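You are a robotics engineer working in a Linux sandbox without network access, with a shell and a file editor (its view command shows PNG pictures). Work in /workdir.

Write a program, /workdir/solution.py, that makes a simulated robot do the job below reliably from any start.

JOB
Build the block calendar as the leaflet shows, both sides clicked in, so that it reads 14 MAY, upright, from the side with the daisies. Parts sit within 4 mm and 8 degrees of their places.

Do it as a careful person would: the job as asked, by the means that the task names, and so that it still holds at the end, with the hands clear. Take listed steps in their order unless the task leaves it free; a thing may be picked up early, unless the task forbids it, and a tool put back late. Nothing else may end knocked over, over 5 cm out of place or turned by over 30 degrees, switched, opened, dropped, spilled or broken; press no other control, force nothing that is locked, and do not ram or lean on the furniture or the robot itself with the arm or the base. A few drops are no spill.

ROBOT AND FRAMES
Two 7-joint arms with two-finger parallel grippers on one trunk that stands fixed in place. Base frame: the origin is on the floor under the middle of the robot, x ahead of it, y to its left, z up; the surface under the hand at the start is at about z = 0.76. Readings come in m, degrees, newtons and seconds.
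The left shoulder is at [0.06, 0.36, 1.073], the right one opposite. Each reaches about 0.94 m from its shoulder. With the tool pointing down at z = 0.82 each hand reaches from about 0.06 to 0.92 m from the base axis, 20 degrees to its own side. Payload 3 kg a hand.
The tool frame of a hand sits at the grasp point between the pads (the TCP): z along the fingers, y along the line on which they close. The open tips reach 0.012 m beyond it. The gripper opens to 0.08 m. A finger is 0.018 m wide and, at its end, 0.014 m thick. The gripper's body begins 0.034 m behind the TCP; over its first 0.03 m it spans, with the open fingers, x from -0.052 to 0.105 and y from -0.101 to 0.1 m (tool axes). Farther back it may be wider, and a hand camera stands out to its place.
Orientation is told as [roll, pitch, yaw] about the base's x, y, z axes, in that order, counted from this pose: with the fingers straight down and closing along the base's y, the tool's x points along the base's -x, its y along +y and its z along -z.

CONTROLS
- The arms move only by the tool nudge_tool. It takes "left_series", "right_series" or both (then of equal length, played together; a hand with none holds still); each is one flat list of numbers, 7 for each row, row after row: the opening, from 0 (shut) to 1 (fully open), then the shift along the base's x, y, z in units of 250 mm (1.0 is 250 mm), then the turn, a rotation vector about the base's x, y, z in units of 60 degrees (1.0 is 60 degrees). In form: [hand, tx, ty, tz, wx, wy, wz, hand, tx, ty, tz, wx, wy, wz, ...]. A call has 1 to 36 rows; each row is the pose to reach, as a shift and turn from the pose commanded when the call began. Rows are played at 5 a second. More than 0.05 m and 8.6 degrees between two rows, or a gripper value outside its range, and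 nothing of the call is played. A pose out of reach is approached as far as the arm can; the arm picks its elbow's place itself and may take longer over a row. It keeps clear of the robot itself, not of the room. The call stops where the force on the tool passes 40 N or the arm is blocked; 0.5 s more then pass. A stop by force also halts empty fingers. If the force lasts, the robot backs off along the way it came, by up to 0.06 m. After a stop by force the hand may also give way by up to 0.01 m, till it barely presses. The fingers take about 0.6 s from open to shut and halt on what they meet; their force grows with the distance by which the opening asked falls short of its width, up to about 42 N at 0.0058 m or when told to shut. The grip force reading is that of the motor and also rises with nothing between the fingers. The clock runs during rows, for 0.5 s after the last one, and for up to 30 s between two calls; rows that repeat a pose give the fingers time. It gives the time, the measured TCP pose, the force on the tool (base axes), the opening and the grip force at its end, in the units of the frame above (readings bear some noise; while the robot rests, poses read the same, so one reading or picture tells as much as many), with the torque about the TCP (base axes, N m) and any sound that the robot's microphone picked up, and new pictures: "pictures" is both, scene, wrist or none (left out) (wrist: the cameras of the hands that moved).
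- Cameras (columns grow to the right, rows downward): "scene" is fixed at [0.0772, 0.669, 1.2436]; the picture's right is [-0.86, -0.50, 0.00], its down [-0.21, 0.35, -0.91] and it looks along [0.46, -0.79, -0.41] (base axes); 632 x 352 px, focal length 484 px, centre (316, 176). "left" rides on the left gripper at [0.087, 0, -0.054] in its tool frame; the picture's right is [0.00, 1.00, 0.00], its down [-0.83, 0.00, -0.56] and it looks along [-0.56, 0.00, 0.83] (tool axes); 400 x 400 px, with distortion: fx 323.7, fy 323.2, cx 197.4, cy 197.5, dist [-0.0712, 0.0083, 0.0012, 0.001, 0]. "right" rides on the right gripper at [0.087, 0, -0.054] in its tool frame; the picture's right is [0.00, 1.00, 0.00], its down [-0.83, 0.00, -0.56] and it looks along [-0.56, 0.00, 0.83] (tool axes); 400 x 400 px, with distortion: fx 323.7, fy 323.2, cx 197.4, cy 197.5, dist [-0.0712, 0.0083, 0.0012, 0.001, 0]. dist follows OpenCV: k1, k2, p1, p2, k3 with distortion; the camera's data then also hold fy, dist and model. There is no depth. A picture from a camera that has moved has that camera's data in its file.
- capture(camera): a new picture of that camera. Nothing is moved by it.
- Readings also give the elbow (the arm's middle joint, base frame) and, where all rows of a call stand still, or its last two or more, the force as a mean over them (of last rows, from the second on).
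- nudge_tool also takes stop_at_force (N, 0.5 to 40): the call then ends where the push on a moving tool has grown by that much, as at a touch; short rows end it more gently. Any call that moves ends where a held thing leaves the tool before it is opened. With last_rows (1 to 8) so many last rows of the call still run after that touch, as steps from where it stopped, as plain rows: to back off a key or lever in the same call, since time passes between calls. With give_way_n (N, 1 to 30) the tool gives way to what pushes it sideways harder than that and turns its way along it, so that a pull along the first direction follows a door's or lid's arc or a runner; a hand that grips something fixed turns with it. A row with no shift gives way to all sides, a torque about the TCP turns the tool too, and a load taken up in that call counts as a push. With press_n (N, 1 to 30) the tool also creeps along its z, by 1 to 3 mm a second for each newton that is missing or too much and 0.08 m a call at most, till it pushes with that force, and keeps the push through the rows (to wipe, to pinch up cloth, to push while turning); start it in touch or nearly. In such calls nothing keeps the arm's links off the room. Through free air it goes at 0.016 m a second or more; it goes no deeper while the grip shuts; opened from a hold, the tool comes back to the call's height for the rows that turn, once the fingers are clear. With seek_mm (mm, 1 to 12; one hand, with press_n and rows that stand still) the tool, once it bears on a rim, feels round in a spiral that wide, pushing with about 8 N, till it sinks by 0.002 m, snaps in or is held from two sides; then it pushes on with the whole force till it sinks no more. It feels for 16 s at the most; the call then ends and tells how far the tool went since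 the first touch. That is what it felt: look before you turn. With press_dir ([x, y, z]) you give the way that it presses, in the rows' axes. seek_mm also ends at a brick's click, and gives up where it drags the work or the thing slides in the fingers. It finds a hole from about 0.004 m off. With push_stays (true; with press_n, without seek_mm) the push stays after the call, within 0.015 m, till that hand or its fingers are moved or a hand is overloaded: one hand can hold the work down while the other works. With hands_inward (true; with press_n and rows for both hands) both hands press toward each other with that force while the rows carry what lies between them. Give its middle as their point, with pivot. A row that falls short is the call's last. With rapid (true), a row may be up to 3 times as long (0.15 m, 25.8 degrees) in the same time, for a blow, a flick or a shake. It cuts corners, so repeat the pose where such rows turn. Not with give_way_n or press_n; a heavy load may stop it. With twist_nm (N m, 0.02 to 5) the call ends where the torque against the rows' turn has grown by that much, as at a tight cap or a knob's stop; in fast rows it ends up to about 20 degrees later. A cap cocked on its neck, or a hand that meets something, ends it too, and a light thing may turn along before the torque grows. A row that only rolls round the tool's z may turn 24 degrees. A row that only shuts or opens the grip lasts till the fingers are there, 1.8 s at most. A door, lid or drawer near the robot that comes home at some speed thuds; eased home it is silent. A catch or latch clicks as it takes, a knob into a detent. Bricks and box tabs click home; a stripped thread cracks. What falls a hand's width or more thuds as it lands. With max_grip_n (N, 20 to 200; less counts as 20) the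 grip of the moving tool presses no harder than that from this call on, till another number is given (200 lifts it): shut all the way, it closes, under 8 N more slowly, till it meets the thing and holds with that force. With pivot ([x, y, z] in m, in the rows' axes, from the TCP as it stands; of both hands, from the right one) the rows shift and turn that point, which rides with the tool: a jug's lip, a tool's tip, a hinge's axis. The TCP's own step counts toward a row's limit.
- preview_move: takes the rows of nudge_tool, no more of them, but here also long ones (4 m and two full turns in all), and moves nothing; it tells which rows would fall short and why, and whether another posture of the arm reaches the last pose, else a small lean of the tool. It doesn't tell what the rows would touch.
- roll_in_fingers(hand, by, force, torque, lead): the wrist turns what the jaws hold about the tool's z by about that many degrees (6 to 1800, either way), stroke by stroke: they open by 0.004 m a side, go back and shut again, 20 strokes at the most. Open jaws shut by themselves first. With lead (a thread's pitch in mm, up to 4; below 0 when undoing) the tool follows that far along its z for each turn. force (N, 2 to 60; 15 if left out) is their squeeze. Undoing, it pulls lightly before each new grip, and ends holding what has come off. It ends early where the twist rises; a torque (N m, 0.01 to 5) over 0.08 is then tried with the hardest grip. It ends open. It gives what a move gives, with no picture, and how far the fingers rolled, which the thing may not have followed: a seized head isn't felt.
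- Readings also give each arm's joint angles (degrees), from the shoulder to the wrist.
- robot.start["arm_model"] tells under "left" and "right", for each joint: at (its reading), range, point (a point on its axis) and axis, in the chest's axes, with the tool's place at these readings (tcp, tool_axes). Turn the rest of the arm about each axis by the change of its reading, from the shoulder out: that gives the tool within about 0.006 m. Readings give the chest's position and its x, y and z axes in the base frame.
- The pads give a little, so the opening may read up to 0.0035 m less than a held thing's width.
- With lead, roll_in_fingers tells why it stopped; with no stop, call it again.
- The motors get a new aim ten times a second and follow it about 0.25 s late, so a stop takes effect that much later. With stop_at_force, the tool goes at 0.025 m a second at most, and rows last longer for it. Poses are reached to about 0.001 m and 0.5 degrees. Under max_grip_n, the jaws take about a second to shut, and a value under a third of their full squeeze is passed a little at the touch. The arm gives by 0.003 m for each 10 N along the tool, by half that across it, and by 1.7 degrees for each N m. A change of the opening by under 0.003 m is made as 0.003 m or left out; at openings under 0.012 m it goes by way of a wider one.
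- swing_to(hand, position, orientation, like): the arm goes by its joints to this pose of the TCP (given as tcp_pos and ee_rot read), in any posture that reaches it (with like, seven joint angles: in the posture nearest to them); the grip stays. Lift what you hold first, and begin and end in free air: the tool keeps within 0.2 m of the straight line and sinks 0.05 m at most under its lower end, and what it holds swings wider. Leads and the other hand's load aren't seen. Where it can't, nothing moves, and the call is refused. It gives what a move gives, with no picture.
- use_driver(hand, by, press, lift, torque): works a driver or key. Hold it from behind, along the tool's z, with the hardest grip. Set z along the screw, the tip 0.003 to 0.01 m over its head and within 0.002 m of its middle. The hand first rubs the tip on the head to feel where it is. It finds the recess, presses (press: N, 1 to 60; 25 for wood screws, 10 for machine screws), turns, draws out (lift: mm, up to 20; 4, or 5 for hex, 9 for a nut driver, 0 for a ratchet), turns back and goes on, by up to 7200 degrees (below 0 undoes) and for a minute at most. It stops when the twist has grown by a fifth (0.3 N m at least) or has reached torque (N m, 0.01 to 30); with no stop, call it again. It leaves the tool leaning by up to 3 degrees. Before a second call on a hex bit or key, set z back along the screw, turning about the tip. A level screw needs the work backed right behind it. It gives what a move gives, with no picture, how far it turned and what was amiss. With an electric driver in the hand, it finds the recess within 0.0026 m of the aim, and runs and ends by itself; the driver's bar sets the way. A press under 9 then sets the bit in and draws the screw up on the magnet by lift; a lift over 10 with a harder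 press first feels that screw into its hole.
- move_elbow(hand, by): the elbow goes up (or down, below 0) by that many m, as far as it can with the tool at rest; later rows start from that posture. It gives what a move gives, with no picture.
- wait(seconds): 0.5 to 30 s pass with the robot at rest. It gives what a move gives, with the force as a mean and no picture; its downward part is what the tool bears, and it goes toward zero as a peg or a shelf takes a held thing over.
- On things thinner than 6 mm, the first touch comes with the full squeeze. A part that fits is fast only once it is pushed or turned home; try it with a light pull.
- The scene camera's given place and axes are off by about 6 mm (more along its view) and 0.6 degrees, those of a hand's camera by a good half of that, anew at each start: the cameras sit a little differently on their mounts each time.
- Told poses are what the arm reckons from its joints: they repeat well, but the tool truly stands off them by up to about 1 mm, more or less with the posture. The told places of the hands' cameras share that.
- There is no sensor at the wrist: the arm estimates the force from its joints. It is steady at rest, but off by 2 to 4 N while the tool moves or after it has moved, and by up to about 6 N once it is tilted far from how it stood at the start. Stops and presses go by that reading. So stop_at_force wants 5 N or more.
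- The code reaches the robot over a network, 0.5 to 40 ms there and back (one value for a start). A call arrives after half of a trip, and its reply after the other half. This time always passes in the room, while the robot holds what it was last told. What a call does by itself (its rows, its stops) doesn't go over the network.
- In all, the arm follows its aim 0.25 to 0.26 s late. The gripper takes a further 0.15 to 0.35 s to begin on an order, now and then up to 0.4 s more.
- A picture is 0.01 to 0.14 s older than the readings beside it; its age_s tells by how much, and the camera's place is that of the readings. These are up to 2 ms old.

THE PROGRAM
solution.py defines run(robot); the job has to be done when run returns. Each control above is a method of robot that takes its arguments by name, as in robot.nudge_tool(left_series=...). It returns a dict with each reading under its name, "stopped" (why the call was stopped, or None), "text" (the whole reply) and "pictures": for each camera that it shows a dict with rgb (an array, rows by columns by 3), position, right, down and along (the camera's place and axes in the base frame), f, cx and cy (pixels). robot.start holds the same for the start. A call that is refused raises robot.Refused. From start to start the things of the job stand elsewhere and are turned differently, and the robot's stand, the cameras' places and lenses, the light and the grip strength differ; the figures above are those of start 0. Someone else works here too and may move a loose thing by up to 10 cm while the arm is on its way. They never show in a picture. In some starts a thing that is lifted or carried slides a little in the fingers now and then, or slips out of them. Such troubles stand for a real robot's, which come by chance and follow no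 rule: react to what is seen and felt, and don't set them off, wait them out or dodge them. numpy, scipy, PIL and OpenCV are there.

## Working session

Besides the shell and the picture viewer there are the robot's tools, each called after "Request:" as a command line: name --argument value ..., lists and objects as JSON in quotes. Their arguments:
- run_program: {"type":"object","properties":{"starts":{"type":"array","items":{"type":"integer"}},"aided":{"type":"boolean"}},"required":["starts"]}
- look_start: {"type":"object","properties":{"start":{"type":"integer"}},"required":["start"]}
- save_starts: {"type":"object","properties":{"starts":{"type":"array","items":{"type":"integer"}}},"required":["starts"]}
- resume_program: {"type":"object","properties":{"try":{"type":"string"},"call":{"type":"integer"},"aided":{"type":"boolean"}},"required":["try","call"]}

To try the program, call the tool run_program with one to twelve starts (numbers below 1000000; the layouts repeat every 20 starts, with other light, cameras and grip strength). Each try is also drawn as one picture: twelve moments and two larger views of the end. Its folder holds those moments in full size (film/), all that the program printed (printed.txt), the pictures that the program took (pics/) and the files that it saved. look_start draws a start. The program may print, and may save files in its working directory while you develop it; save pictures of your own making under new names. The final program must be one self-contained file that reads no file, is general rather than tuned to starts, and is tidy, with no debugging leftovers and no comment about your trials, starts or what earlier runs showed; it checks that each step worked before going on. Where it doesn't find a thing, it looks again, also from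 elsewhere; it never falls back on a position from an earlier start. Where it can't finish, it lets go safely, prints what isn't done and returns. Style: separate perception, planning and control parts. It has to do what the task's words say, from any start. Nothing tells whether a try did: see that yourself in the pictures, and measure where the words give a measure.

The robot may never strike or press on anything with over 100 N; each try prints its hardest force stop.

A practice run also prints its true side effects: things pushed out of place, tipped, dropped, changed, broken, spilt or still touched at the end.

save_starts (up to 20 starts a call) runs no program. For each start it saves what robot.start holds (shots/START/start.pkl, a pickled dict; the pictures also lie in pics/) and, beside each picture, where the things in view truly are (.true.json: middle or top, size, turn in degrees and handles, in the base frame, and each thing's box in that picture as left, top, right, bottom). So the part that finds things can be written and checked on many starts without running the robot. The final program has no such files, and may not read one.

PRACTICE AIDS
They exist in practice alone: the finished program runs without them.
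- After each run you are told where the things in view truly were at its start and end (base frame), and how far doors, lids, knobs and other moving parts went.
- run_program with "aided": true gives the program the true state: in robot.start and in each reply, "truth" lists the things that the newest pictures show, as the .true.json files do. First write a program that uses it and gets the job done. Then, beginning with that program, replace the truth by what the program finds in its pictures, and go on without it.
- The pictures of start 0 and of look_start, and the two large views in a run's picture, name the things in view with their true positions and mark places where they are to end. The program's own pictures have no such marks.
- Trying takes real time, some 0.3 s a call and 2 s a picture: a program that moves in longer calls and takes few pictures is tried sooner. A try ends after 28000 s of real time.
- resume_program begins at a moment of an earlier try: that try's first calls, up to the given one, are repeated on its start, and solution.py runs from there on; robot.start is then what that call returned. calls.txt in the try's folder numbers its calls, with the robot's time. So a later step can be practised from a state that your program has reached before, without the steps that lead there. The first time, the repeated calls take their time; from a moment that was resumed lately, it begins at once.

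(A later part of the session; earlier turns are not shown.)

```bash
cd /workdir; cat src/00_head.py src/15_parts.py src/40_control.py
```

```text
"""Builds the block calendar so that it reads 14 MAY from the side with the daisies.

Geometry    poses, the parts' shapes and their places in the calendar
Perception  finds the parts by colour and fits their edges in the hand cameras' pictures
Planning    chooses hands, grasps, viewpoints and paths that are in reach and clear
Control     moves the arms, grips and presses
Job         the leaflet's steps in order, each one checked before the next

Lengths are in metres and angles in degrees. A pose is a 4 x 4 matrix in the base frame.
"""
import collections
import contextlib
import copy
import functools
import itertools

import cv2
import numpy as np
from scipy.spatial import KDTree
from scipy.spatial.transform import Rotation

MM = 0.001
EX, EY, EZ = np.eye(3)


def slotted_shape(blocks, slots, edges):
    """A shape whose first block has two slots, given as spans, side by side along x."""
    x0, x1, y0, y1, z0, z1 = blocks[0]
    left, right = slots
    solids = [(x0, x1, y0, left[2], z0, z1), (x0, x1, left[3], y1, z0, z1),
              (x0, left[0], y0, y1, z0, z1), (left[1], right[0], y0, y1, z0, z1),
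              (right[1], x1, y0, y1, z0, z1)] + blocks[1:]
    return Shape(blocks, edges, solids)


def roof_shape():
    slab = (-58, 58, -25, 25, -5, 5)
    slots = [(x - 4.6, x + 4.6, -12.6, 12.6, -5, 5) for x in (-SIDE_X, SIDE_X)]
    edges = [edge for block in [slab] + slots for edge in block_edges(block)]
    return slotted_shape([slab], slots, edges)


def plinth_shape():
    """The plinth with the rail at its back. Its lowest edges lie in shade."""
    rail = (-37.5, 37.5, 27.5, 33.8, 0, 12)
    slots = [(x - 4.4, x + 4.4, -4.35, 20.35, -10.5, 0) for x in (-SIDE_X, SIDE_X)]
    edges = block_edges((-58, 58, -38, 38, -15, 0)) + block_edges(rail)[4:]
    edges += [edge for slot in slots for edge in block_edges(slot)[4:8]]
    return slotted_shape([(-58, 58, -38, 38, -16, 0), rail], slots, edges)


def side_shape():
    """A side with its short tab below and its long, bevelled tab above."""
    half = [(12, -37.5), (12, -27.5), (21, -27.5), (21, 27.5), (12, 27.5), (12, 39.3), (10.8, 40.5)]
    outline = half + [(-y, z) for y, z in reversed(half)]
    return Shape([(-4.1, 4.1, -21, 21, -27.5, 27.5), (-4.1, 4.1, -12, 12, -37.5, 40.5)],
                 prism_edges(outline, 0, -4.1, 4.1))


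class Part:
    """A thing with a shape and a colour.

    place: where it belongs, in millimetres from the middle of the plinth's top
    marks: what is printed on its faces as (glyph, outward normal, the glyph's up)
    Seen from the daisies, a part in its place has x to the right, y to the back and z up.
    """

    def __init__(self, name, shape, colour, place=(0, 0, 0), marks=()):
        self.name, self.shape, self.colour, self.marks = name, shape, colour, marks
        self.place = pose(np.array(place) * MM)

    def variants(self, frame):
        """All poses that serve as well as this one."""
        return [frame] if self.marks else [frame @ same for same in self.shape.symmetries]

    def nearest_variant(self, frame, other):
        return least_turned(self.variants(frame), other)


def cube_marks(front, right, back, left, top):
    return [(front, -EY, EZ), (right, EX, EZ), (back, EY, EZ), (left, -EX, EZ), (top, EZ, EY)]


SIDE_X = 42.9
SIDE, SLAB, BASE = side_shape(), roof_shape(), plinth_shape()
BAR = Shape([(-38, 38, -6.25, 6.25, -6.25, 6.25)], rounding=0.4)
CUBE = Shape([(-19, 19, -19, 19, -19, 19)], rounding=0.9)

PLINTH = Part("plinth", BASE, "wood")
LEFT_SIDE = Part("left side", SIDE, "cream", (-SIDE_X, 8, 27.5))
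RIGHT_SIDE = Part("right side", SIDE, "cream", (SIDE_X, 8, 27.5))
GREEN_BAR = Part("green bar", BAR, "green", (0, 20.9, 6.25))
ORANGE_BAR = Part("orange bar", BAR, "orange", (0, 8.3, 6.25))
YELLOW_BAR = Part("yellow bar", BAR, "yellow", (0, -4.3, 6.25),
                  [("MAY", -EY, EZ), ("JUNE", EZ, EY), ("JULY", EY, EZ)])
PINK_CUBE = Part("pink cube", CUBE, "pink", (-19.4, 8, 31.5), cube_marks(*"16720"))
BLUE_CUBE = Part("blue cube", CUBE, "blue", (19.4, 8, 31.5), cube_marks(*"40123"))
ROOF = Part("roof", SLAB, "wood", (0, 8, 60))
# A bar fits between the sides with under a millimetre to spare. So it is laid askew, with one
# end just behind their front edges and up against one side; a push swings the other end in.
ENTRANCE, HALF_WAY_ACROSS = -13 * MM, 38.8 * MM
BAR_DOORSTEPS = [pose(np.array([0, -24, 6.25]) * MM, turn(EZ, angle)) for angle in (-15, 15)]
PUSH_LANE = Boxes.between([(-18, 18, -110, -38, -2, 60)])
LEVELS = np.array([0, 12.5, 55]) * MM
STEPS = [RIGHT_SIDE, LEFT_SIDE, GREEN_BAR, ORANGE_BAR, YELLOW_BAR, PINK_CUBE, BLUE_CUBE, ROOF]

# The work board has its origin in the middle of its top, x to the right and y to the back.
# The rack that holds the sides is a part of it, and the leaflet leans behind its back edge.
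TABLE_HEIGHT = 0.76
BOARD_SIZE = np.array([620, 260, 6]) * MM
BOARD = Shape([(-310, 310, -130, 130, -6, 0)])
RACK = Shape([(-38, 38, -25, 25, -14, 0)])
RACK_ON_BOARD = pose(np.array([-200, 70, 14]) * MM)
RACK_SEATS = [pose(np.array([x, 0, 27.5]) * MM) for x in (23, -23)]
LEAFLET = Boxes.between([(-211, 211, 0, 60, 0, 298)]).moved(
    pose(np.array([0, 134, -6]) * MM, turn(EX, -26.8)))
GIFT_BOX = Part("gift box", Shape([(-65.5, 65.5, -65.5, 65.5, -97, -26),
                                   (-69.5, 69.5, -69.5, 69.5, -26, 0)]), "purple")
BOW = Boxes.between([(-50, 50, -50, 50, 0, 28)])

# The hand in the tool's frame: palm, the block opposite the camera, camera, strut and wrist.
TOOL_DOWN = np.diag([-1.0, 1.0, -1.0])
FINGER_REACH = 12 * MM
FINGER_THICKNESS = 14 * MM
WIDEST_GAP = 80 * MM
HAND_BODY = Boxes.between([
    (-20, 20, -101, 101, -44, -34), (-22.5, 22.5, -102, 102, -55, -44),
    (-24.5, 24.5, -103, 103, -65, -55), (-27, 27, -103, 103, -76, -65),
    (-32, 32, -104, 104, -110, -76), (-52, -29, -16, 16, -80, -44.5),
    (78, 106, -15, 15, -64, -46), (76, 113, -15, 15, -85, -57), (30, 78, -6, 6, -102, -74),
    (-48, 48, -88, 88, -140, -106), (-55, 55, -55, 55, -290, -140)])


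def finger_boxes(gap):
    """Both fingers at an opening; the tips' corners are rounded."""
    inner = gap / 2 / MM
    finger = [(6, 0, 14, 8, 12), (9, 0, 14, -7, 10), (10.5, 4, 20, -18, -7),
              (11, 10, 26, -34, -18)]
    return Boxes.between([(-half, half, side * (inner + y0), side * (inner + y1), z0, z1)
                          for side in (-1, 1) for half, y0, y1, z0, z1 in finger])


def hand_boxes(gap):
    return Boxes.union([HAND_BODY, finger_boxes(gap)])


def over(shape, frame, points):
    """Tells for each point whether it is over the shape's first block."""
    return (np.abs(apply(inverse(frame), points)[..., :2]) < shape.half[:2]).all(-1)


class Scene:
    """What is known about the things on the table.

    read: the parts of which it is known which face is which
    leads: where a lost part seemed to be from afar, until a closer look bears that out
    """

    def __init__(self, board):
        self.board = board
        self.gift_box = None
        self.poses = {}
        self.built = []
        self.read = set()
        self.last_seen = {}
        self.leads = {}
        self.false_leads = collections.defaultdict(list)

    @property
    def floor(self):
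        return self.board[2, 3]

    @property
    def rack(self):
        return self.board @ RACK_ON_BOARD

    def on_board(self, points):
        return over(BOARD, self.board, points)

    def over_plinth(self, points):
        return over(BASE, self.poses[PLINTH], points)

    def floors(self, part):
        """The levels on which the part can lie: each one's height and a test for points over it."""
        def beside_board(points):
            x, y = apply(inverse(self.board), points)[..., :2].T
            return (np.abs(x) < 0.41) & (y > -0.13) & (y < 0.17) & ~self.on_board(points)

        def over_rack(points):
            return over(RACK, self.rack, points)

        def over_bare_board(points):
            return self.on_board(points) & ~over_rack(points) & ~self.over_plinth(points)

        if part is PLINTH:
            return [(self.floor, self.on_board)]
        levels = self.poses[PLINTH][2, 3] + LEVELS[:2 + bool(self.built)]
        return [(self.floor - BOARD_SIZE[2], beside_board), (self.floor, over_bare_board),
                (self.rack[2, 3], over_rack)] + [(level, self.over_plinth) for level in levels]

    def settled(self, part, frame):
        """The nearest pose in which the part rests level on what may be under it."""
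        rotation, floors = levelled(frame[:3, :3]), self.floors(part)
        heights = [height for height, covers in floors if covers(frame[:3, 3])] or floors[0][:1]
        centres = [height + part.shape.depth(rotation) for height in heights]
        if part.shape is SIDE and abs(rotation[2, 2]) > 0.5:
            seat = self.place(part) if self.over_plinth(frame[:3, 3]) else self.rack @ RACK_SEATS[0]
            centres.append(seat[2, 3])
        return pose((*frame[:2, 3], min(centres, key=lambda z: abs(z - frame[2, 3]))), rotation)

    def is_settled(self, part, frame):
        distance, angle = distance_and_angle(frame, self.settled(part, frame))
        return distance < 1.5 * MM and angle < 2

    def between_sides(self, part, frame):
        """The pose, moved across by the little that keeps the part out of the two sides."""
        if part.shape in (BAR, CUBE) and LEFT_SIDE in self.built:
            x, y, z = apply(inverse(self.poses[PLINTH]) @ frame, part.shape.corners).T
            excess = max(x.max() - HALF_WAY_ACROSS, 0) + min(x.min() + HALF_WAY_ACROSS, 0)
            if abs(excess) < 4 * MM and ENTRANCE < y.mean() < 30 * MM and z.max() < LEVELS[2]:
                return shifted(frame, -excess * self.poses[PLINTH][:3, 0])
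        return frame

    def misplacement(self, part):
        """How far the part is off its place: a twist in the calendar's axes."""
        local = inverse(self.poses[PLINTH]) @ self.poses[part]
        return twist_between(part.nearest_variant(part.place, local), local)

    def place(self, part):
        return self.poses[PLINTH] @ part.place

    def set_downs(self, part):
        """The poses in which the part may be let go; a bar is pushed in from there."""
        return [variant for spot in (BAR_DOORSTEPS if part.shape is BAR else [part.place])
                for variant in part.variants(self.poses[PLINTH] @ spot)]

    def note(self, part, frame):
        """Notes the part's pose. Which face is which stays known unless it has moved far."""
        if part in self.poses:
            frame = least_turned(frame @ part.shape.symmetries, self.poses[part])
            distance, angle = distance_and_angle(self.poses[part], frame)
            if distance > 15 * MM or angle > 20:
                self.read.discard(part)
        self.poses[part] = frame

    def drop(self, part, frame):
        """Notes that the part has fallen from there; it is first looked for right below."""
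        self.poses[part] = self.settled(part, frame)
        self.read.discard(part)

    def forget(self, part):
        """Notes that the part isn't where it was thought to be."""
        if part in self.leads:
            self.false_leads[part].append(self.leads.pop(part))
        elif part in self.poses:
            self.last_seen[part] = self.poses[part]
        self.poses.pop(part, None)
        self.read.discard(part)

    def move_board(self, frame):
        """Notes the board's pose; the sides in its rack go along."""
        for part in (LEFT_SIDE, RIGHT_SIDE):
            self.poses[part] = frame @ inverse(self.board) @ self.poses[part]
        self.board = frame

    def move_plinth(self, frame):
        """Notes the plinth's pose; what is built on it goes along."""
        for part in self.built:
            self.poses[part] = frame @ inverse(self.poses[PLINTH]) @ self.poses[part]
        self.poses[PLINTH] = frame

    def things(self, without=(), field="blocks"):
        """The rack and the loose things."""
        return Boxes.union([RACK.blocks.moved(self.rack)]
                           + [getattr(part.shape, field).moved(frame)
                              for part, frame in self.poses.items() if part not in without])

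    def surroundings(self):
        """The table, the board, the leaflet and room for whatever stands behind the board."""
        zones = [(-900, 900, -145, 900, -60, -6), (-900, -211, 160, 900, -6, 130),
                 (211, 900, 155 if self.gift_box is None else 280, 900, -6, 130)]
        fixed = Boxes.union([BOARD.blocks, LEAFLET, Boxes.between(zones)]).moved(self.board)
        if self.gift_box is None:
            return fixed
        return Boxes.union([fixed, Boxes.union([GIFT_BOX.shape.blocks, BOW]).moved(self.gift_box)])

    def obstacles(self, without=()):
        return Boxes.union([self.surroundings(), self.things(without)])

    def calendar_before(self, part):
        """The room that the calendar will take up when the part's turn comes."""
        return Boxes.union(other.shape.blocks.moved(self.place(other))
                           for other in STEPS[:STEPS.index(part)])


# ======================================================================================
# Control
# ======================================================================================

class Setback(Exception):
    """A step didn't go as planned; looking and planning again may help."""


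Load = collections.namedtuple("Load", "part pose width")


class Hand:
    """One arm with its gripper and its camera."""

    ROW_SHIFT, ROW_TURN, ROWS, CALL_TURN = 0.25, 60.0, 36, 150.0

    def __init__(self, robot, name):
        start = robot.start
        self.robot, self.name = robot, name
        chest = pose(start["chest position"], np.array(start["chest axes"]).T)
        self.kinematics = Kinematics(start["arm_model"][name], chest)
        self.mount = Mount()
        self.load = None
        self.clicks = 0
        self.side = np.sign(self.kinematics.shoulder[1])
        self._note(start)
        self.opening = min(self.gap, WIDEST_GAP)
        self.aim, self._readings = self.tool, 1
        self.camera_on_tool = inverse(self.tool) @ camera_pose(start["pictures"][name])

    def _note(self, reply):
        angles = Rotation.from_euler("xyz", reply[self.name + "_ee_rot"], degrees=True)
        self.tool = pose(reply[self.name + "_tcp_pos"], angles.as_matrix() @ TOOL_DOWN)
        self.gap = reply[self.name + "_finger_gap"]
        self.reply = reply
        self.clicks += any(sound in str(reply.get("heard")) for sound in ("snap", "click"))

    def body(self):
        """The hand and what it carries, with room for that to sag, in the tool's frame."""
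        carried = [self.load.part.shape.blocks.moved(shifted(self.load.pose, -sag * self.aim[2, :3]))
                   for sag in (0, SAG)] if self.load else []
        return Boxes.union([hand_boxes(self.gap)] + carried)

    @property
    def lost_load(self):
        return self.load is not None and self.gap < self.load.width - 4 * MM

    def check_hold(self):
        if self.lost_load:
            raise Setback(f"the {self.load.part.name} slipped out of the fingers")

    def picture(self, shot):
        tool = camera_pose(shot) @ inverse(self.camera_on_tool)
        return Picture(shot, self.mount, tool, self.gap)

    def look(self):
        return self.picture(self.robot.capture(camera=self.name)["pictures"][self.name])

    def _call(self, frames, **options):
        """One call of rows. Rows count from the pose last asked for, so that is kept as aim."""
        rows = []
        for frame in frames:
            twist = twist_between(self.aim, frame)
            rows += [self.opening / WIDEST_GAP, *twist[:3] / self.ROW_SHIFT,
                     *np.degrees(twist[3:]) / self.ROW_TURN]
        options[self.name + "_series"] = [round(float(value), 6) for value in rows]
        try:
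            self._note(self.robot.nudge_tool(**options))
        except self.robot.Refused as refusal:
            raise Setback(f"the {self.name} hand refused a move ({refusal})") from refusal
        distance, angle = distance_and_angle(frames[-1], self.tool)
        if self.reply["stopped"] or "press_n" in options or distance > 4 * MM or angle > 3:
            self.aim, self._readings = self.tool, 1
            return False
        self._readings += 1
        share = max(1 / self._readings, 0.08)
        self.aim = twisted(frames[-1], share * twist_between(frames[-1], self.tool))
        return True

    def _play(self, frames, **options):
        """Runs the tool through the poses. Tells whether it got to the last one."""
        frames = list(frames)
        while frames:
            count = 1
            while (count < min(len(frames), self.ROWS)
                   and distance_and_angle(self.aim, frames[count])[1] < self.CALL_TURN):
                count += 1
            if not self._call(frames[:count], **options):
                return False
            frames = frames[count:]
        return True

    def _eased(self, start, end, stride, angle):
        """The rows of one leg, short ones at its two ends."""
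        count = self.kinematics.steps(start, end, stride, angle)
        lengths = np.concatenate([[0.35], np.ones(count - 1), [0.5, 0.15]])
        return list(self.kinematics.between(start, end, np.cumsum(lengths) / lengths.sum()))

    def travel(self, waypoints):
        """Goes along waypoints in free air, more gently with a load."""
        stride, angle = (0.022, 6.5) if self.load else (0.04, 8.0)
        frames = []
        for start, end in zip([self.aim] + waypoints[1:], waypoints[1:]):
            frames += self._eased(start, end, stride, angle)
        if not self._play(frames + frames[-1:]):
            self.check_hold()
            raise Setback(f"the {self.name} hand didn't get where it was going")

    @property
    def wound_up(self):
        """Tells whether the upper arm's joints have gone round to near their stops."""
        return abs(self.reply[self.name + "_joint angles"][2]) > 85

    def unwind(self):
        """Swings the arm into its usual posture; the tool ends where it is."""
        angles = Rotation.from_matrix(self.aim[:3, :3] @ TOOL_DOWN).as_euler("xyz", degrees=True)
        usual = np.degrees(self.kinematics.solve(self.aim[None])[0][0])
        with contextlib.suppress(self.robot.Refused):
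            self._note(self.robot.swing_to(hand=self.name, position=self.aim[:3, 3].tolist(),
                                           orientation=angles.tolist(), like=usual.tolist()))
            self.aim, self._readings = self.tool, 1

    def glide(self, *goals):
        """Goes straight from pose to pose nearby."""
        self._play(frame for start, end in zip([self.aim, *goals], goals)
                   for frame in self._eased(start, end, 0.008, 3.0))

    def rise(self, height):
        self.glide(shifted(self.aim, height * EZ))

    def back_off(self):
        """Leaves the way it came in."""
        self.glide(*way_in(self.aim)[1::-1])

    def feel(self, *goals, force=7.0, stride=5 * MM):
        """Goes slowly through the poses, until it touches something. Tells whether it did."""
        frames = self.kinematics.along([self.aim, *goals], stride, 1.5)
        return not self._play([*frames, frames[-1]], stop_at_force=force)

    def set_gap(self, gap):
        self.opening = float(np.clip(gap, 0, WIDEST_GAP))
        self._call([self.aim])
        self._call([self.aim] * 2)

    def press(self, force):
        """Pushes down until that force is met, and eases off again."""
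        self.feel(shifted(self.aim, -0.035 * EZ), force=force, stride=1.3 * MM)

    def seek(self):
        """Bears lightly on a rim and feels round for the hole. Eases off at the end."""
        self._call([self.aim] * 3, press_n=10, press_dir=[0, 0, -1], seek_mm=3)
        if not self.reply["stopped"]:
            self.press(5)
```

```bash
cd /workdir; cat src/50_cell.py src/24_find.py
```

```text
class Cell:
    """Both hands and the scene: gets a hand somewhere safely and keeps the scene up to date."""

    CLOSE_UP = (0.15, 0.19)

    def __init__(self, robot):
        self.hands = [Hand(robot, "left"), Hand(robot, "right")]
        self.first_pictures = [hand.picture(robot.start["pictures"][hand.name])
                               for hand in self.hands]
        self.scene = None
        self.active = self.hands[0]
        self.calendar_strayed = False

    def other(self, hand):
        return self.hands[1 - self.hands.index(hand)]

    def obstacles(self, hand):
        return self.scene.obstacles([hand.load.part] if hand.load else [])

    def route(self, hand, goal):
        other = self.other(hand)
        obstacles = Boxes.union([self.obstacles(hand), other.body().moved(other.aim)])
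        waypoints = plan_route(hand.kinematics, hand.aim, goal, hand.body(), obstacles)
        if waypoints is None:
            raise Setback(f"the {hand.name} hand has no clear way")
        return waypoints

    def park(self, hand):
        home = tool_pose((0.42, 0.52 * hand.side, 1.05), 0)
        if distance_and_angle(hand.aim, home)[0] > 0.02:
            hand.travel(self.route(hand, home))

    def move(self, hand, goal):
        self.park(self.other(hand))
        self.active = hand
        if hand.wound_up and not hand.load:
            self.park(hand)
            hand.unwind()
        hand.travel(self.route(hand, goal))

    def look_at(self, points, distances=CLOSE_UP, hands=None, earlier=(), without=(),
                facing=None):
        """A picture that shows as much of the points as it can, unlike the earlier pictures."""
        scene, target, options = self.scene, np.mean(points, axis=0), []
        blockers = view_blockers(scene, without)
        for hand in hands or [hand for hand in self.hands if hand.load] or self.hands:
            frames = viewpoints(hand, target, distances, self.obstacles(hand))
            if (hand is self.active and not earlier and not hand.load
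                    and aims_at(hand, target, max(distances))):
                frames = np.concatenate([frames, hand.aim[None]])
            cameras = frames @ hand.camera_on_tool
            hidden = np.array([blockers.hide(points, eye).mean() for eye in cameras[:, :3, 3]])
            costs = effort(hand, frames) + 25 * hidden + (30 if earlier else 4) * (hand is not self.active)
            if facing is not None:
                costs += 60 * (cameras[:, :3, 2] @ facing)
            for picture in earlier:
                costs += 40 * np.maximum(cameras[:, :3, 2] @ picture.camera[:3, 2] - 0.75, 0)
            options += zip(costs, itertools.repeat(hand), frames)
        for _, hand, frame in sorted(options, key=lambda option: option[0])[:8]:
            try:
                if distance_and_angle(frame, hand.aim) > (1 * MM, 0):
                    self.move(hand, frame)
                return hand.look()
            except Setback:
                if hand.reply["stopped"]:
                    raise
        raise Setback("no hand gets a view")

    def look_at_front(self, earlier):
        """A picture that shows the calendar's date and month."""
        faces = np.array([(x, -13, z) for x in (-34, 0, 34) for z in (3, 20, 44)]) * MM
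        return self.look_at(apply(self.scene.poses[PLINTH], faces), earlier=earlier,
                            facing=-self.scene.poses[PLINTH][:3, 1])

    def find_board(self):
        pictures = list(self.first_pictures)
        for ahead in (0.58, 0.7, 0.47):
            for hand in self.hands:
                hand.travel([hand.aim, tool_pose((ahead, 0.2 * hand.side, 1.14), 0, 18)])
                pictures.append(hand.look())
            board = find_board(pictures)
            if board is not None:
                self.scene = Scene(board)
                return
        raise Setback("the work board isn't in sight")

    def scan(self, hand, shift=0):
        """Pictures from above of the hand's half of the board."""
        spots = [(-hand.side * along, shift, 0) for along in (0.21, 0.04)]
        return [self.look_at(apply(self.scene.board, [spot]), (0.3, 0.34), [hand])
                for spot in spots]

    def calibrate(self, hand, floor_doubt):
        """Finds the plinth and, from views all round it, how the hand's camera sits."""
        scene = self.scene
        for _ in range(3):
            overview = self.scan(hand)
            sighting = search(PLINTH, overview, scene)
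            if sighting.merit < SEEN:
                overview = self.scan(hand, 0.04) + self.scan(self.other(hand), 0.04)
                sighting = search(PLINTH, overview, scene)
            if sighting.merit < SEEN:
                continue
            scene.poses[PLINTH] = sighting.pose
            pictures = []
            for view in calibration_views(hand, sighting.pose[:3, 3], scene.obstacles()):
                self.move(hand, view)
                pictures.append(hand.look())
            scene.poses[PLINTH] = facing_right(sighting.pose, pictures, scene)
            plinth = hand.mount.calibrate(pictures, scene, floor_doubt)
            if plinth is not None:
                scene.poses[PLINTH] = plinth
                floor = plinth[2, 3] - BASE.depth(np.eye(3))
                scene.move_board(shifted(scene.board, (floor - scene.floor) * EZ))
                return overview
        raise Setback("the plinth isn't seen well enough")

    def survey(self):
        """Finds the board, sets up both cameras and notes where the parts lie."""
        self.find_board()
        scene = self.scene
        for side, seat in zip((RIGHT_SIDE, LEFT_SIDE), RACK_SEATS):
            scene.poses[side] = scene.rack @ seat
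        pictures = self.calibrate(self.hands[0], 1 * MM) + self.calibrate(self.hands[1], 0.2 * MM)
        board = fit_edges(BOARD, scene.board, pictures, spread((4, 4, 0.1), (0.01, 0.01, 0.5)),
                          view_blockers(scene, []))
        scene.move_board(pose((*board.pose[:2, 3], scene.floor), levelled(board.pose[:3, :3])))
        seen = self.observe(pictures)
        for part in STEPS:
            if part.shape is not SIDE and not (part in seen and seen[part].merit > PLAIN):
                with contextlib.suppress(Setback):
                    self.locate(part)

    def observe(self, pictures, wanted=None):
        """Brings the scene up to date with the pictures. Returns the sightings by part."""
        scene, seen = self.scene, {}
        held = {hand.load.part: hand.tool @ hand.load.pose for hand in self.hands if hand.load}
        scene.poses.update(held)
        calendar = track_calendar(scene.poses[PLINTH], pictures, scene)
        if calendar.support > 0.62 and calendar.length > 25:
            scene.move_plinth(calendar.pose)
            seen[PLINTH] = calendar
            self.calendar_strayed = False
        elif calendar.support < SEEN and calendar.length > 40:
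            self.calendar_strayed = True
        for part in reversed(STEPS):
            if part in held or (part is not wanted and (part in scene.built or part.shape is SIDE)):
                continue
            sighting = self._follow(part, pictures, part is wanted)
            if sighting.merit > SEEN:
                seen[part] = sighting
        return seen

    def _follow(self, part, pictures, wanted):
        """Looks for the part where it was, and elsewhere in the pictures if it isn't there."""
        scene, known = self.scene, part in self.scene.poses
        sighting = track(part, scene.poses[part], pictures, scene) if known else Sighting(None)
        gone = sighting.in_view > 0.7 and sighting.colour < 0.25
        if sighting.merit < (SHARP if wanted and part not in scene.built else SEEN):
            found = search(part, pictures, scene, 0.13 if known and not wanted else np.inf)
            enough = 0.75 if known and not wanted else FAINT if gone else SEEN
            if found.merit > enough and found.rank > sighting.rank + 0.1:
                level = track(part, found.pose, pictures, scene)
                sighting = level if level.rank > found.rank - 0.05 else found
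                scene.note(part, sighting.pose)
            elif gone and wanted:
                scene.forget(part)
        if sighting.merit > SEEN and (wanted or sighting.in_view > 0.8):
            scene.note(part, sighting.pose)
        return sighting

    def hunt(self, part):
        """Looks for a lost part: first where it was, then all over, following ever fainter leads."""
        scene, lead = self.scene, Sighting(None)
        looks = [(functools.partial(self.scan, hand, shift), enough) for shift in (0, 0.07, -0.07)
                 for hand, enough in ((self.active, SEEN), (self.other(self.active), FAINT))]
        if part in scene.last_seen:
            below = [(*scene.last_seen[part][:2, 3], scene.floor)]
            looks.insert(0, (lambda: [self.look_at(below, (0.24, 0.3))], 0.4))
        for look, enough in looks:
            with contextlib.suppress(Setback):
                pictures = look()
                if part not in self.observe(pictures, part):
                    lead = best_of([lead, search(part, pictures, scene)])
            if part not in scene.poses and lead.merit > enough:
                scene.note(part, lead.pose)
            if part in scene.poses:
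                scene.leads[part] = scene.poses[part][:3, 3]
                return
        scene.false_leads[part].clear()
        raise Setback(f"the {part.name} isn't in sight")

    def locate(self, part):
        """Looks at the part from close by until its pose, and what it reads, are sure."""
        scene, pictures = self.scene, []
        for _ in range(9):
            if part not in scene.poses:
                self.hunt(part)
                pictures = []
            try:
                pictures.append(self.look_at(apply(scene.poses[part], part.shape.corners),
                                             earlier=pictures, without=[part]))
                if self._sure_of(part, pictures) and self.reads(part, pictures):
                    scene.leads.pop(part, None)
                    scene.false_leads[part].clear()
                    return
            except Setback:
                scene.forget(part)
        raise Setback(f"the {part.name} isn't seen well enough")

    def _sure_of(self, part, pictures):
        """One picture will do for a part that plainly lies level; else it takes two or three."""
        scene, before = self.scene, self.scene.poses[part]
        sighting = self.observe(pictures[-1:], part).get(part)
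        if part not in scene.poses:
            return False
        plain = sighting and sighting.merit > PLAIN and scene.is_settled(part, sighting.pose)
        if distance_and_angle(before, scene.poses[part])[0] > (0.02 if plain else 0.06):
            pictures.clear()
            return False
        if plain or len(pictures) < 2:
            return plain
        sighting = search_tumbled(part, scene.poses[part], pictures[-3:], scene)
        if sighting.merit > SEEN:
            scene.note(part, sighting.pose)
        elif len(pictures) > 2:
            scene.forget(part)
        return sighting.merit > SEEN

    def reads(self, part, pictures):
        """Sets the part's pose by its marks. Tells whether it is known which face is which."""
        scene = self.scene
        if part.marks:
            frame, lead = read_marks(part, scene.poses[part], pictures, view_blockers(scene, [part]))
            surprise = part in scene.read and distance_and_angle(frame, scene.poses[part])[1] > 10
            if lead > READ[part.shape] * (2 if surprise else 1):
                scene.poses[part] = frame
                scene.read.add(part)
            elif lead > READ[part.shape]:
                scene.read.discard(part)
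        return not part.marks or part in scene.read

    def locate_gift_box(self):
        """Looks behind the board's right corner, so that the hands may come closer there."""
        scene, pictures = self.scene, []
        corner = apply(scene.board, [(BOARD_SIZE[0] / 2 + 0.04, BOARD_SIZE[1] / 2 + 0.06, 0.04)])
        for _ in range(2):
            pictures.append(self.look_at(corner, (0.26, 0.32), earlier=pictures))
        sighting = search_gift_box(pictures, scene)
        if sighting.merit > 0.4:
            scene.gift_box = sighting.pose

    def locate_calendar(self):
        """Looks at the calendar, and for it if it has been moved."""
        scene, pictures = self.scene, []
        for distances in ((0.2, 0.3), (0.2, 0.3), (0.3, 0.38), (0.2, 0.3), (0.2, 0.3)):
            pictures.append(self.look_at(apply(scene.poses[PLINTH], BASE.corners), distances,
                                         earlier=pictures, without=[PLINTH] + scene.built))
            if PLINTH in self.observe(pictures[-1:]):
                return
            sighting = search_calendar(pictures[-1], scene)
            if sighting.merit > 0.35:
                scene.move_plinth(sighting.pose)
                pictures = []
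        raise Setback("the calendar isn't seen well enough")


FAINT, SEEN, PLAIN, SHARP = 0.25, 0.5, 0.68, 0.85
READ = {BAR: 0.2, CUBE: 0.35}


def view_blockers(scene, without):
    return Boxes.union([scene.things(without, "solids"), LEAFLET.moved(scene.board)])


def best_of(sightings):
    return max(sightings, key=lambda sighting: sighting.rank, default=Sighting(None))


def refine(part, guess, pictures, scene, uncertainty, reach=14):
    """The part as the pictures show it near the guess."""
    blockers = view_blockers(scene, [part])
    sighting = fit_edges(part.shape, guess, pictures, uncertainty, blockers, reach)
    sighting.colour, sighting.in_view = colour_share(part, sighting.pose, pictures, blockers)
    return sighting


def track(part, guess, pictures, scene):
    """The part near the guess: at rest and level where that fits, else however it stands."""
    level = refine(part, scene.settled(part, guess), pictures, scene,
                   spread((3, 3, 0.4), (0.3, 0.3, 4)))
    level.pose = scene.between_sides(part, level.pose)
    if level.support > (PLAIN if scene.is_settled(part, guess) else SHARP):
        return level
    free = refine(part, guess, pictures, scene, spread(3, 6))
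    distance, angle = distance_and_angle(level.pose, free.pose)
    doubt = 0.25 if distance < 3.5 * MM and angle < 5 else 0.12
    return level if level.merit > free.merit - doubt else free


def facing_right(plinth, pictures, scene):
    """The plinth's pose or the opposite one, whichever has the rail where the pictures show it."""
    return max((plinth, about_face(plinth)), key=lambda guess: sum(
        refine(PLINTH, guess, [picture], scene, spread(5, (1, 1, 2)), 24).support
        for picture in pictures))


def built_up(scene):
    """What is built on the plinth, as boxes in its frame."""
    return Boxes.union(part.shape.solids.moved(part.place) for part in scene.built)


def track_calendar(guess, pictures, scene, doubt=(3, 2)):
    """The plinth near the guess, fitted together with the sides that are clicked in."""
    sides = [part for part in scene.built if part.shape is SIDE]
    whole = copy.copy(BASE)
    whole.edges = np.concatenate([apply(part.place, part.shape.edges) for part in [PLINTH] + sides])
    whole.solids = Boxes.union([BASE.solids, built_up(scene)])
    blockers, (shift, spin) = view_blockers(scene, [PLINTH] + scene.built), doubt
    sighting = fit_edges(whole, scene.settled(PLINTH, guess), pictures,
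                         spread((shift, shift, 0.5), (0.2, 0.2, spin)), blockers, 6 * shift)
    blockers = Boxes.union([blockers, built_up(scene).moved(sighting.pose)])
    sighting.colour = colour_share(PLINTH, sighting.pose, pictures, blockers)[0]
    sighting.in_view = sighting.length / 60
    return sighting


def search_calendar(picture, scene):
    """The best sighting of the calendar, wherever it stands in the picture."""
    guesses = level_candidates(PLINTH, scene.floor, picture, scene.on_board,
                               scene.things([PLINTH] + scene.built), built_up(scene))
    return best_of(track_calendar(guess, [picture], scene, (5, 4))
                   for guess in guesses + [scene.poses[PLINTH]])


def search_gift_box(pictures, scene):
    """The best sighting of the gift box on the table behind the board."""
    return best_of(refine(GIFT_BOX, guess, pictures, scene, spread((8, 8, 1), (0.2, 0.2, 4)), 24)
                   for picture in pictures for guess in level_candidates(
                       GIFT_BOX, scene.floor - BOARD_SIZE[2], picture,
                       lambda points: ~scene.on_board(points), scene.things()))


def track_load(part, guess, picture, scene):
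    """The held part. Between the pads it is apt to slide down or to turn, and hardly else."""
    across = picture.tool[:3, 1]
    lever = guess[:3, 3] - apply(picture.tool, 5 * MM * EZ)
    sink, swing = np.append(-EZ * MM, (0, 0, 0)), np.radians([*np.cross(across, lever), *across])
    lopsided = min(0.1 + abs(np.cross(lever, EZ) @ across) / (20 * MM), 1.0)
    play = spread((1.3, 0.6, 0.2), (0.4, 0.1, 0.4), picture.tool[:3, :3])
    near = refine(part, guess, [picture], scene,
                  np.column_stack([play, 0.6 * sink, lopsided * swing]), 18)
    if near.support > SHARP and distance_and_angle(guess, near.pose)[0] < 3.5 * MM:
        return near
    loose = np.column_stack([1.5 * play, 3 * sink, 5 * lopsided * swing])
    tries = [refine(part, twisted(guess, depth * sink + angle * swing), [picture], scene, loose, 28)
             for angle in (0, 12, -12) for depth in (0, 5, 10)]

    def credit(sighting):
        turned = distance_and_angle(guess, sighting.pose)[1] > 4 * lopsided + 1
        risen = sighting.pose[2, 3] > guess[2, 3] + 1.5 * MM
        return sighting.support + 0.08 * (int(sighting is near) - int(turned) - int(risen))

    return max(tries + [near], key=credit)


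def search(part, pictures, scene, radius=np.inf):
    """The best sighting of the part lying within the radius of where it was last seen."""
    last = scene.poses.get(part, scene.last_seen.get(part))
    slack = max(picture.mount.slack for picture in pictures) / MM
    others, sightings = scene.things([part]), []

    def strayed(points):
        return 0.0 if last is None else np.linalg.norm((points - last[:3, 3])[..., :2], axis=-1)

    for picture, (floor, covers) in itertools.product(pictures, scene.floors(part)):
        def allowed(points):
            inside = covers(points) & (strayed(points) < radius)
            for spot in scene.false_leads[part]:
                inside &= np.linalg.norm(points - spot, axis=1) > 0.025
            return inside

        same_hand = [other for other in pictures if other.mount is picture.mount]
        for guess in level_candidates(part, floor, picture, allowed, others):
            sighting = refine(part, guess, same_hand, scene,
                              spread((2 + slack, 2 + slack, slack), (2, 2, 6)))
            sighting.doubt = (0.25 * rough_fits(part, sighting.pose[None], picture)[1][0]
                              + 0.5 * max(strayed(guess[:3, 3]) - 0.12, 0)
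                              + 0.15 * (last is None and floor > scene.floor))
            sightings.append(sighting)
    return best_of(sighting for sighting in sightings if sighting.merit > FAINT)


def search_tumbled(part, guess, pictures, scene):
    """The part about where the guess is, however it leans, from pictures of different sides."""
    others = Boxes.union([view_blockers(scene, [part]), BOARD.blocks.moved(scene.board)])

    def judged(sighting):
        gaps = part.shape.solids.clearance(sighting.pose, view_blockers(scene, [part]))[0]
        corners = apply(sighting.pose, part.shape.corners)
        propped = (gaps < 3 * MM or scene.is_settled(part, sighting.pose)
                   or 0 < scene.on_board(corners).mean() < 1)
        spilt = np.mean([rough_fits(part, sighting.pose[None], picture)[1] for picture in pictures])
        sighting.doubt = 0.2 * spilt + 0.25 * (gaps < -3 * MM or not propped)
        return sighting

    guesses = tumbled_candidates(part, guess[:3, 3], scene.floor - BOARD_SIZE[2], pictures, others)
    if part.shape is SIDE:
        guesses += [frame @ pose(3 * MM * EZ, turn(EX, 180)) for frame in guesses]
    best = best_of(judged(refine(part, frame, pictures, scene, spread(3, 6)))
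                   for frame in guesses + [guess])
    best, plain = (judged(track(part, frame, pictures, scene)) for frame in (best.pose, guess))
    return plain if plain.rank > best.rank - 0.08 else best
```

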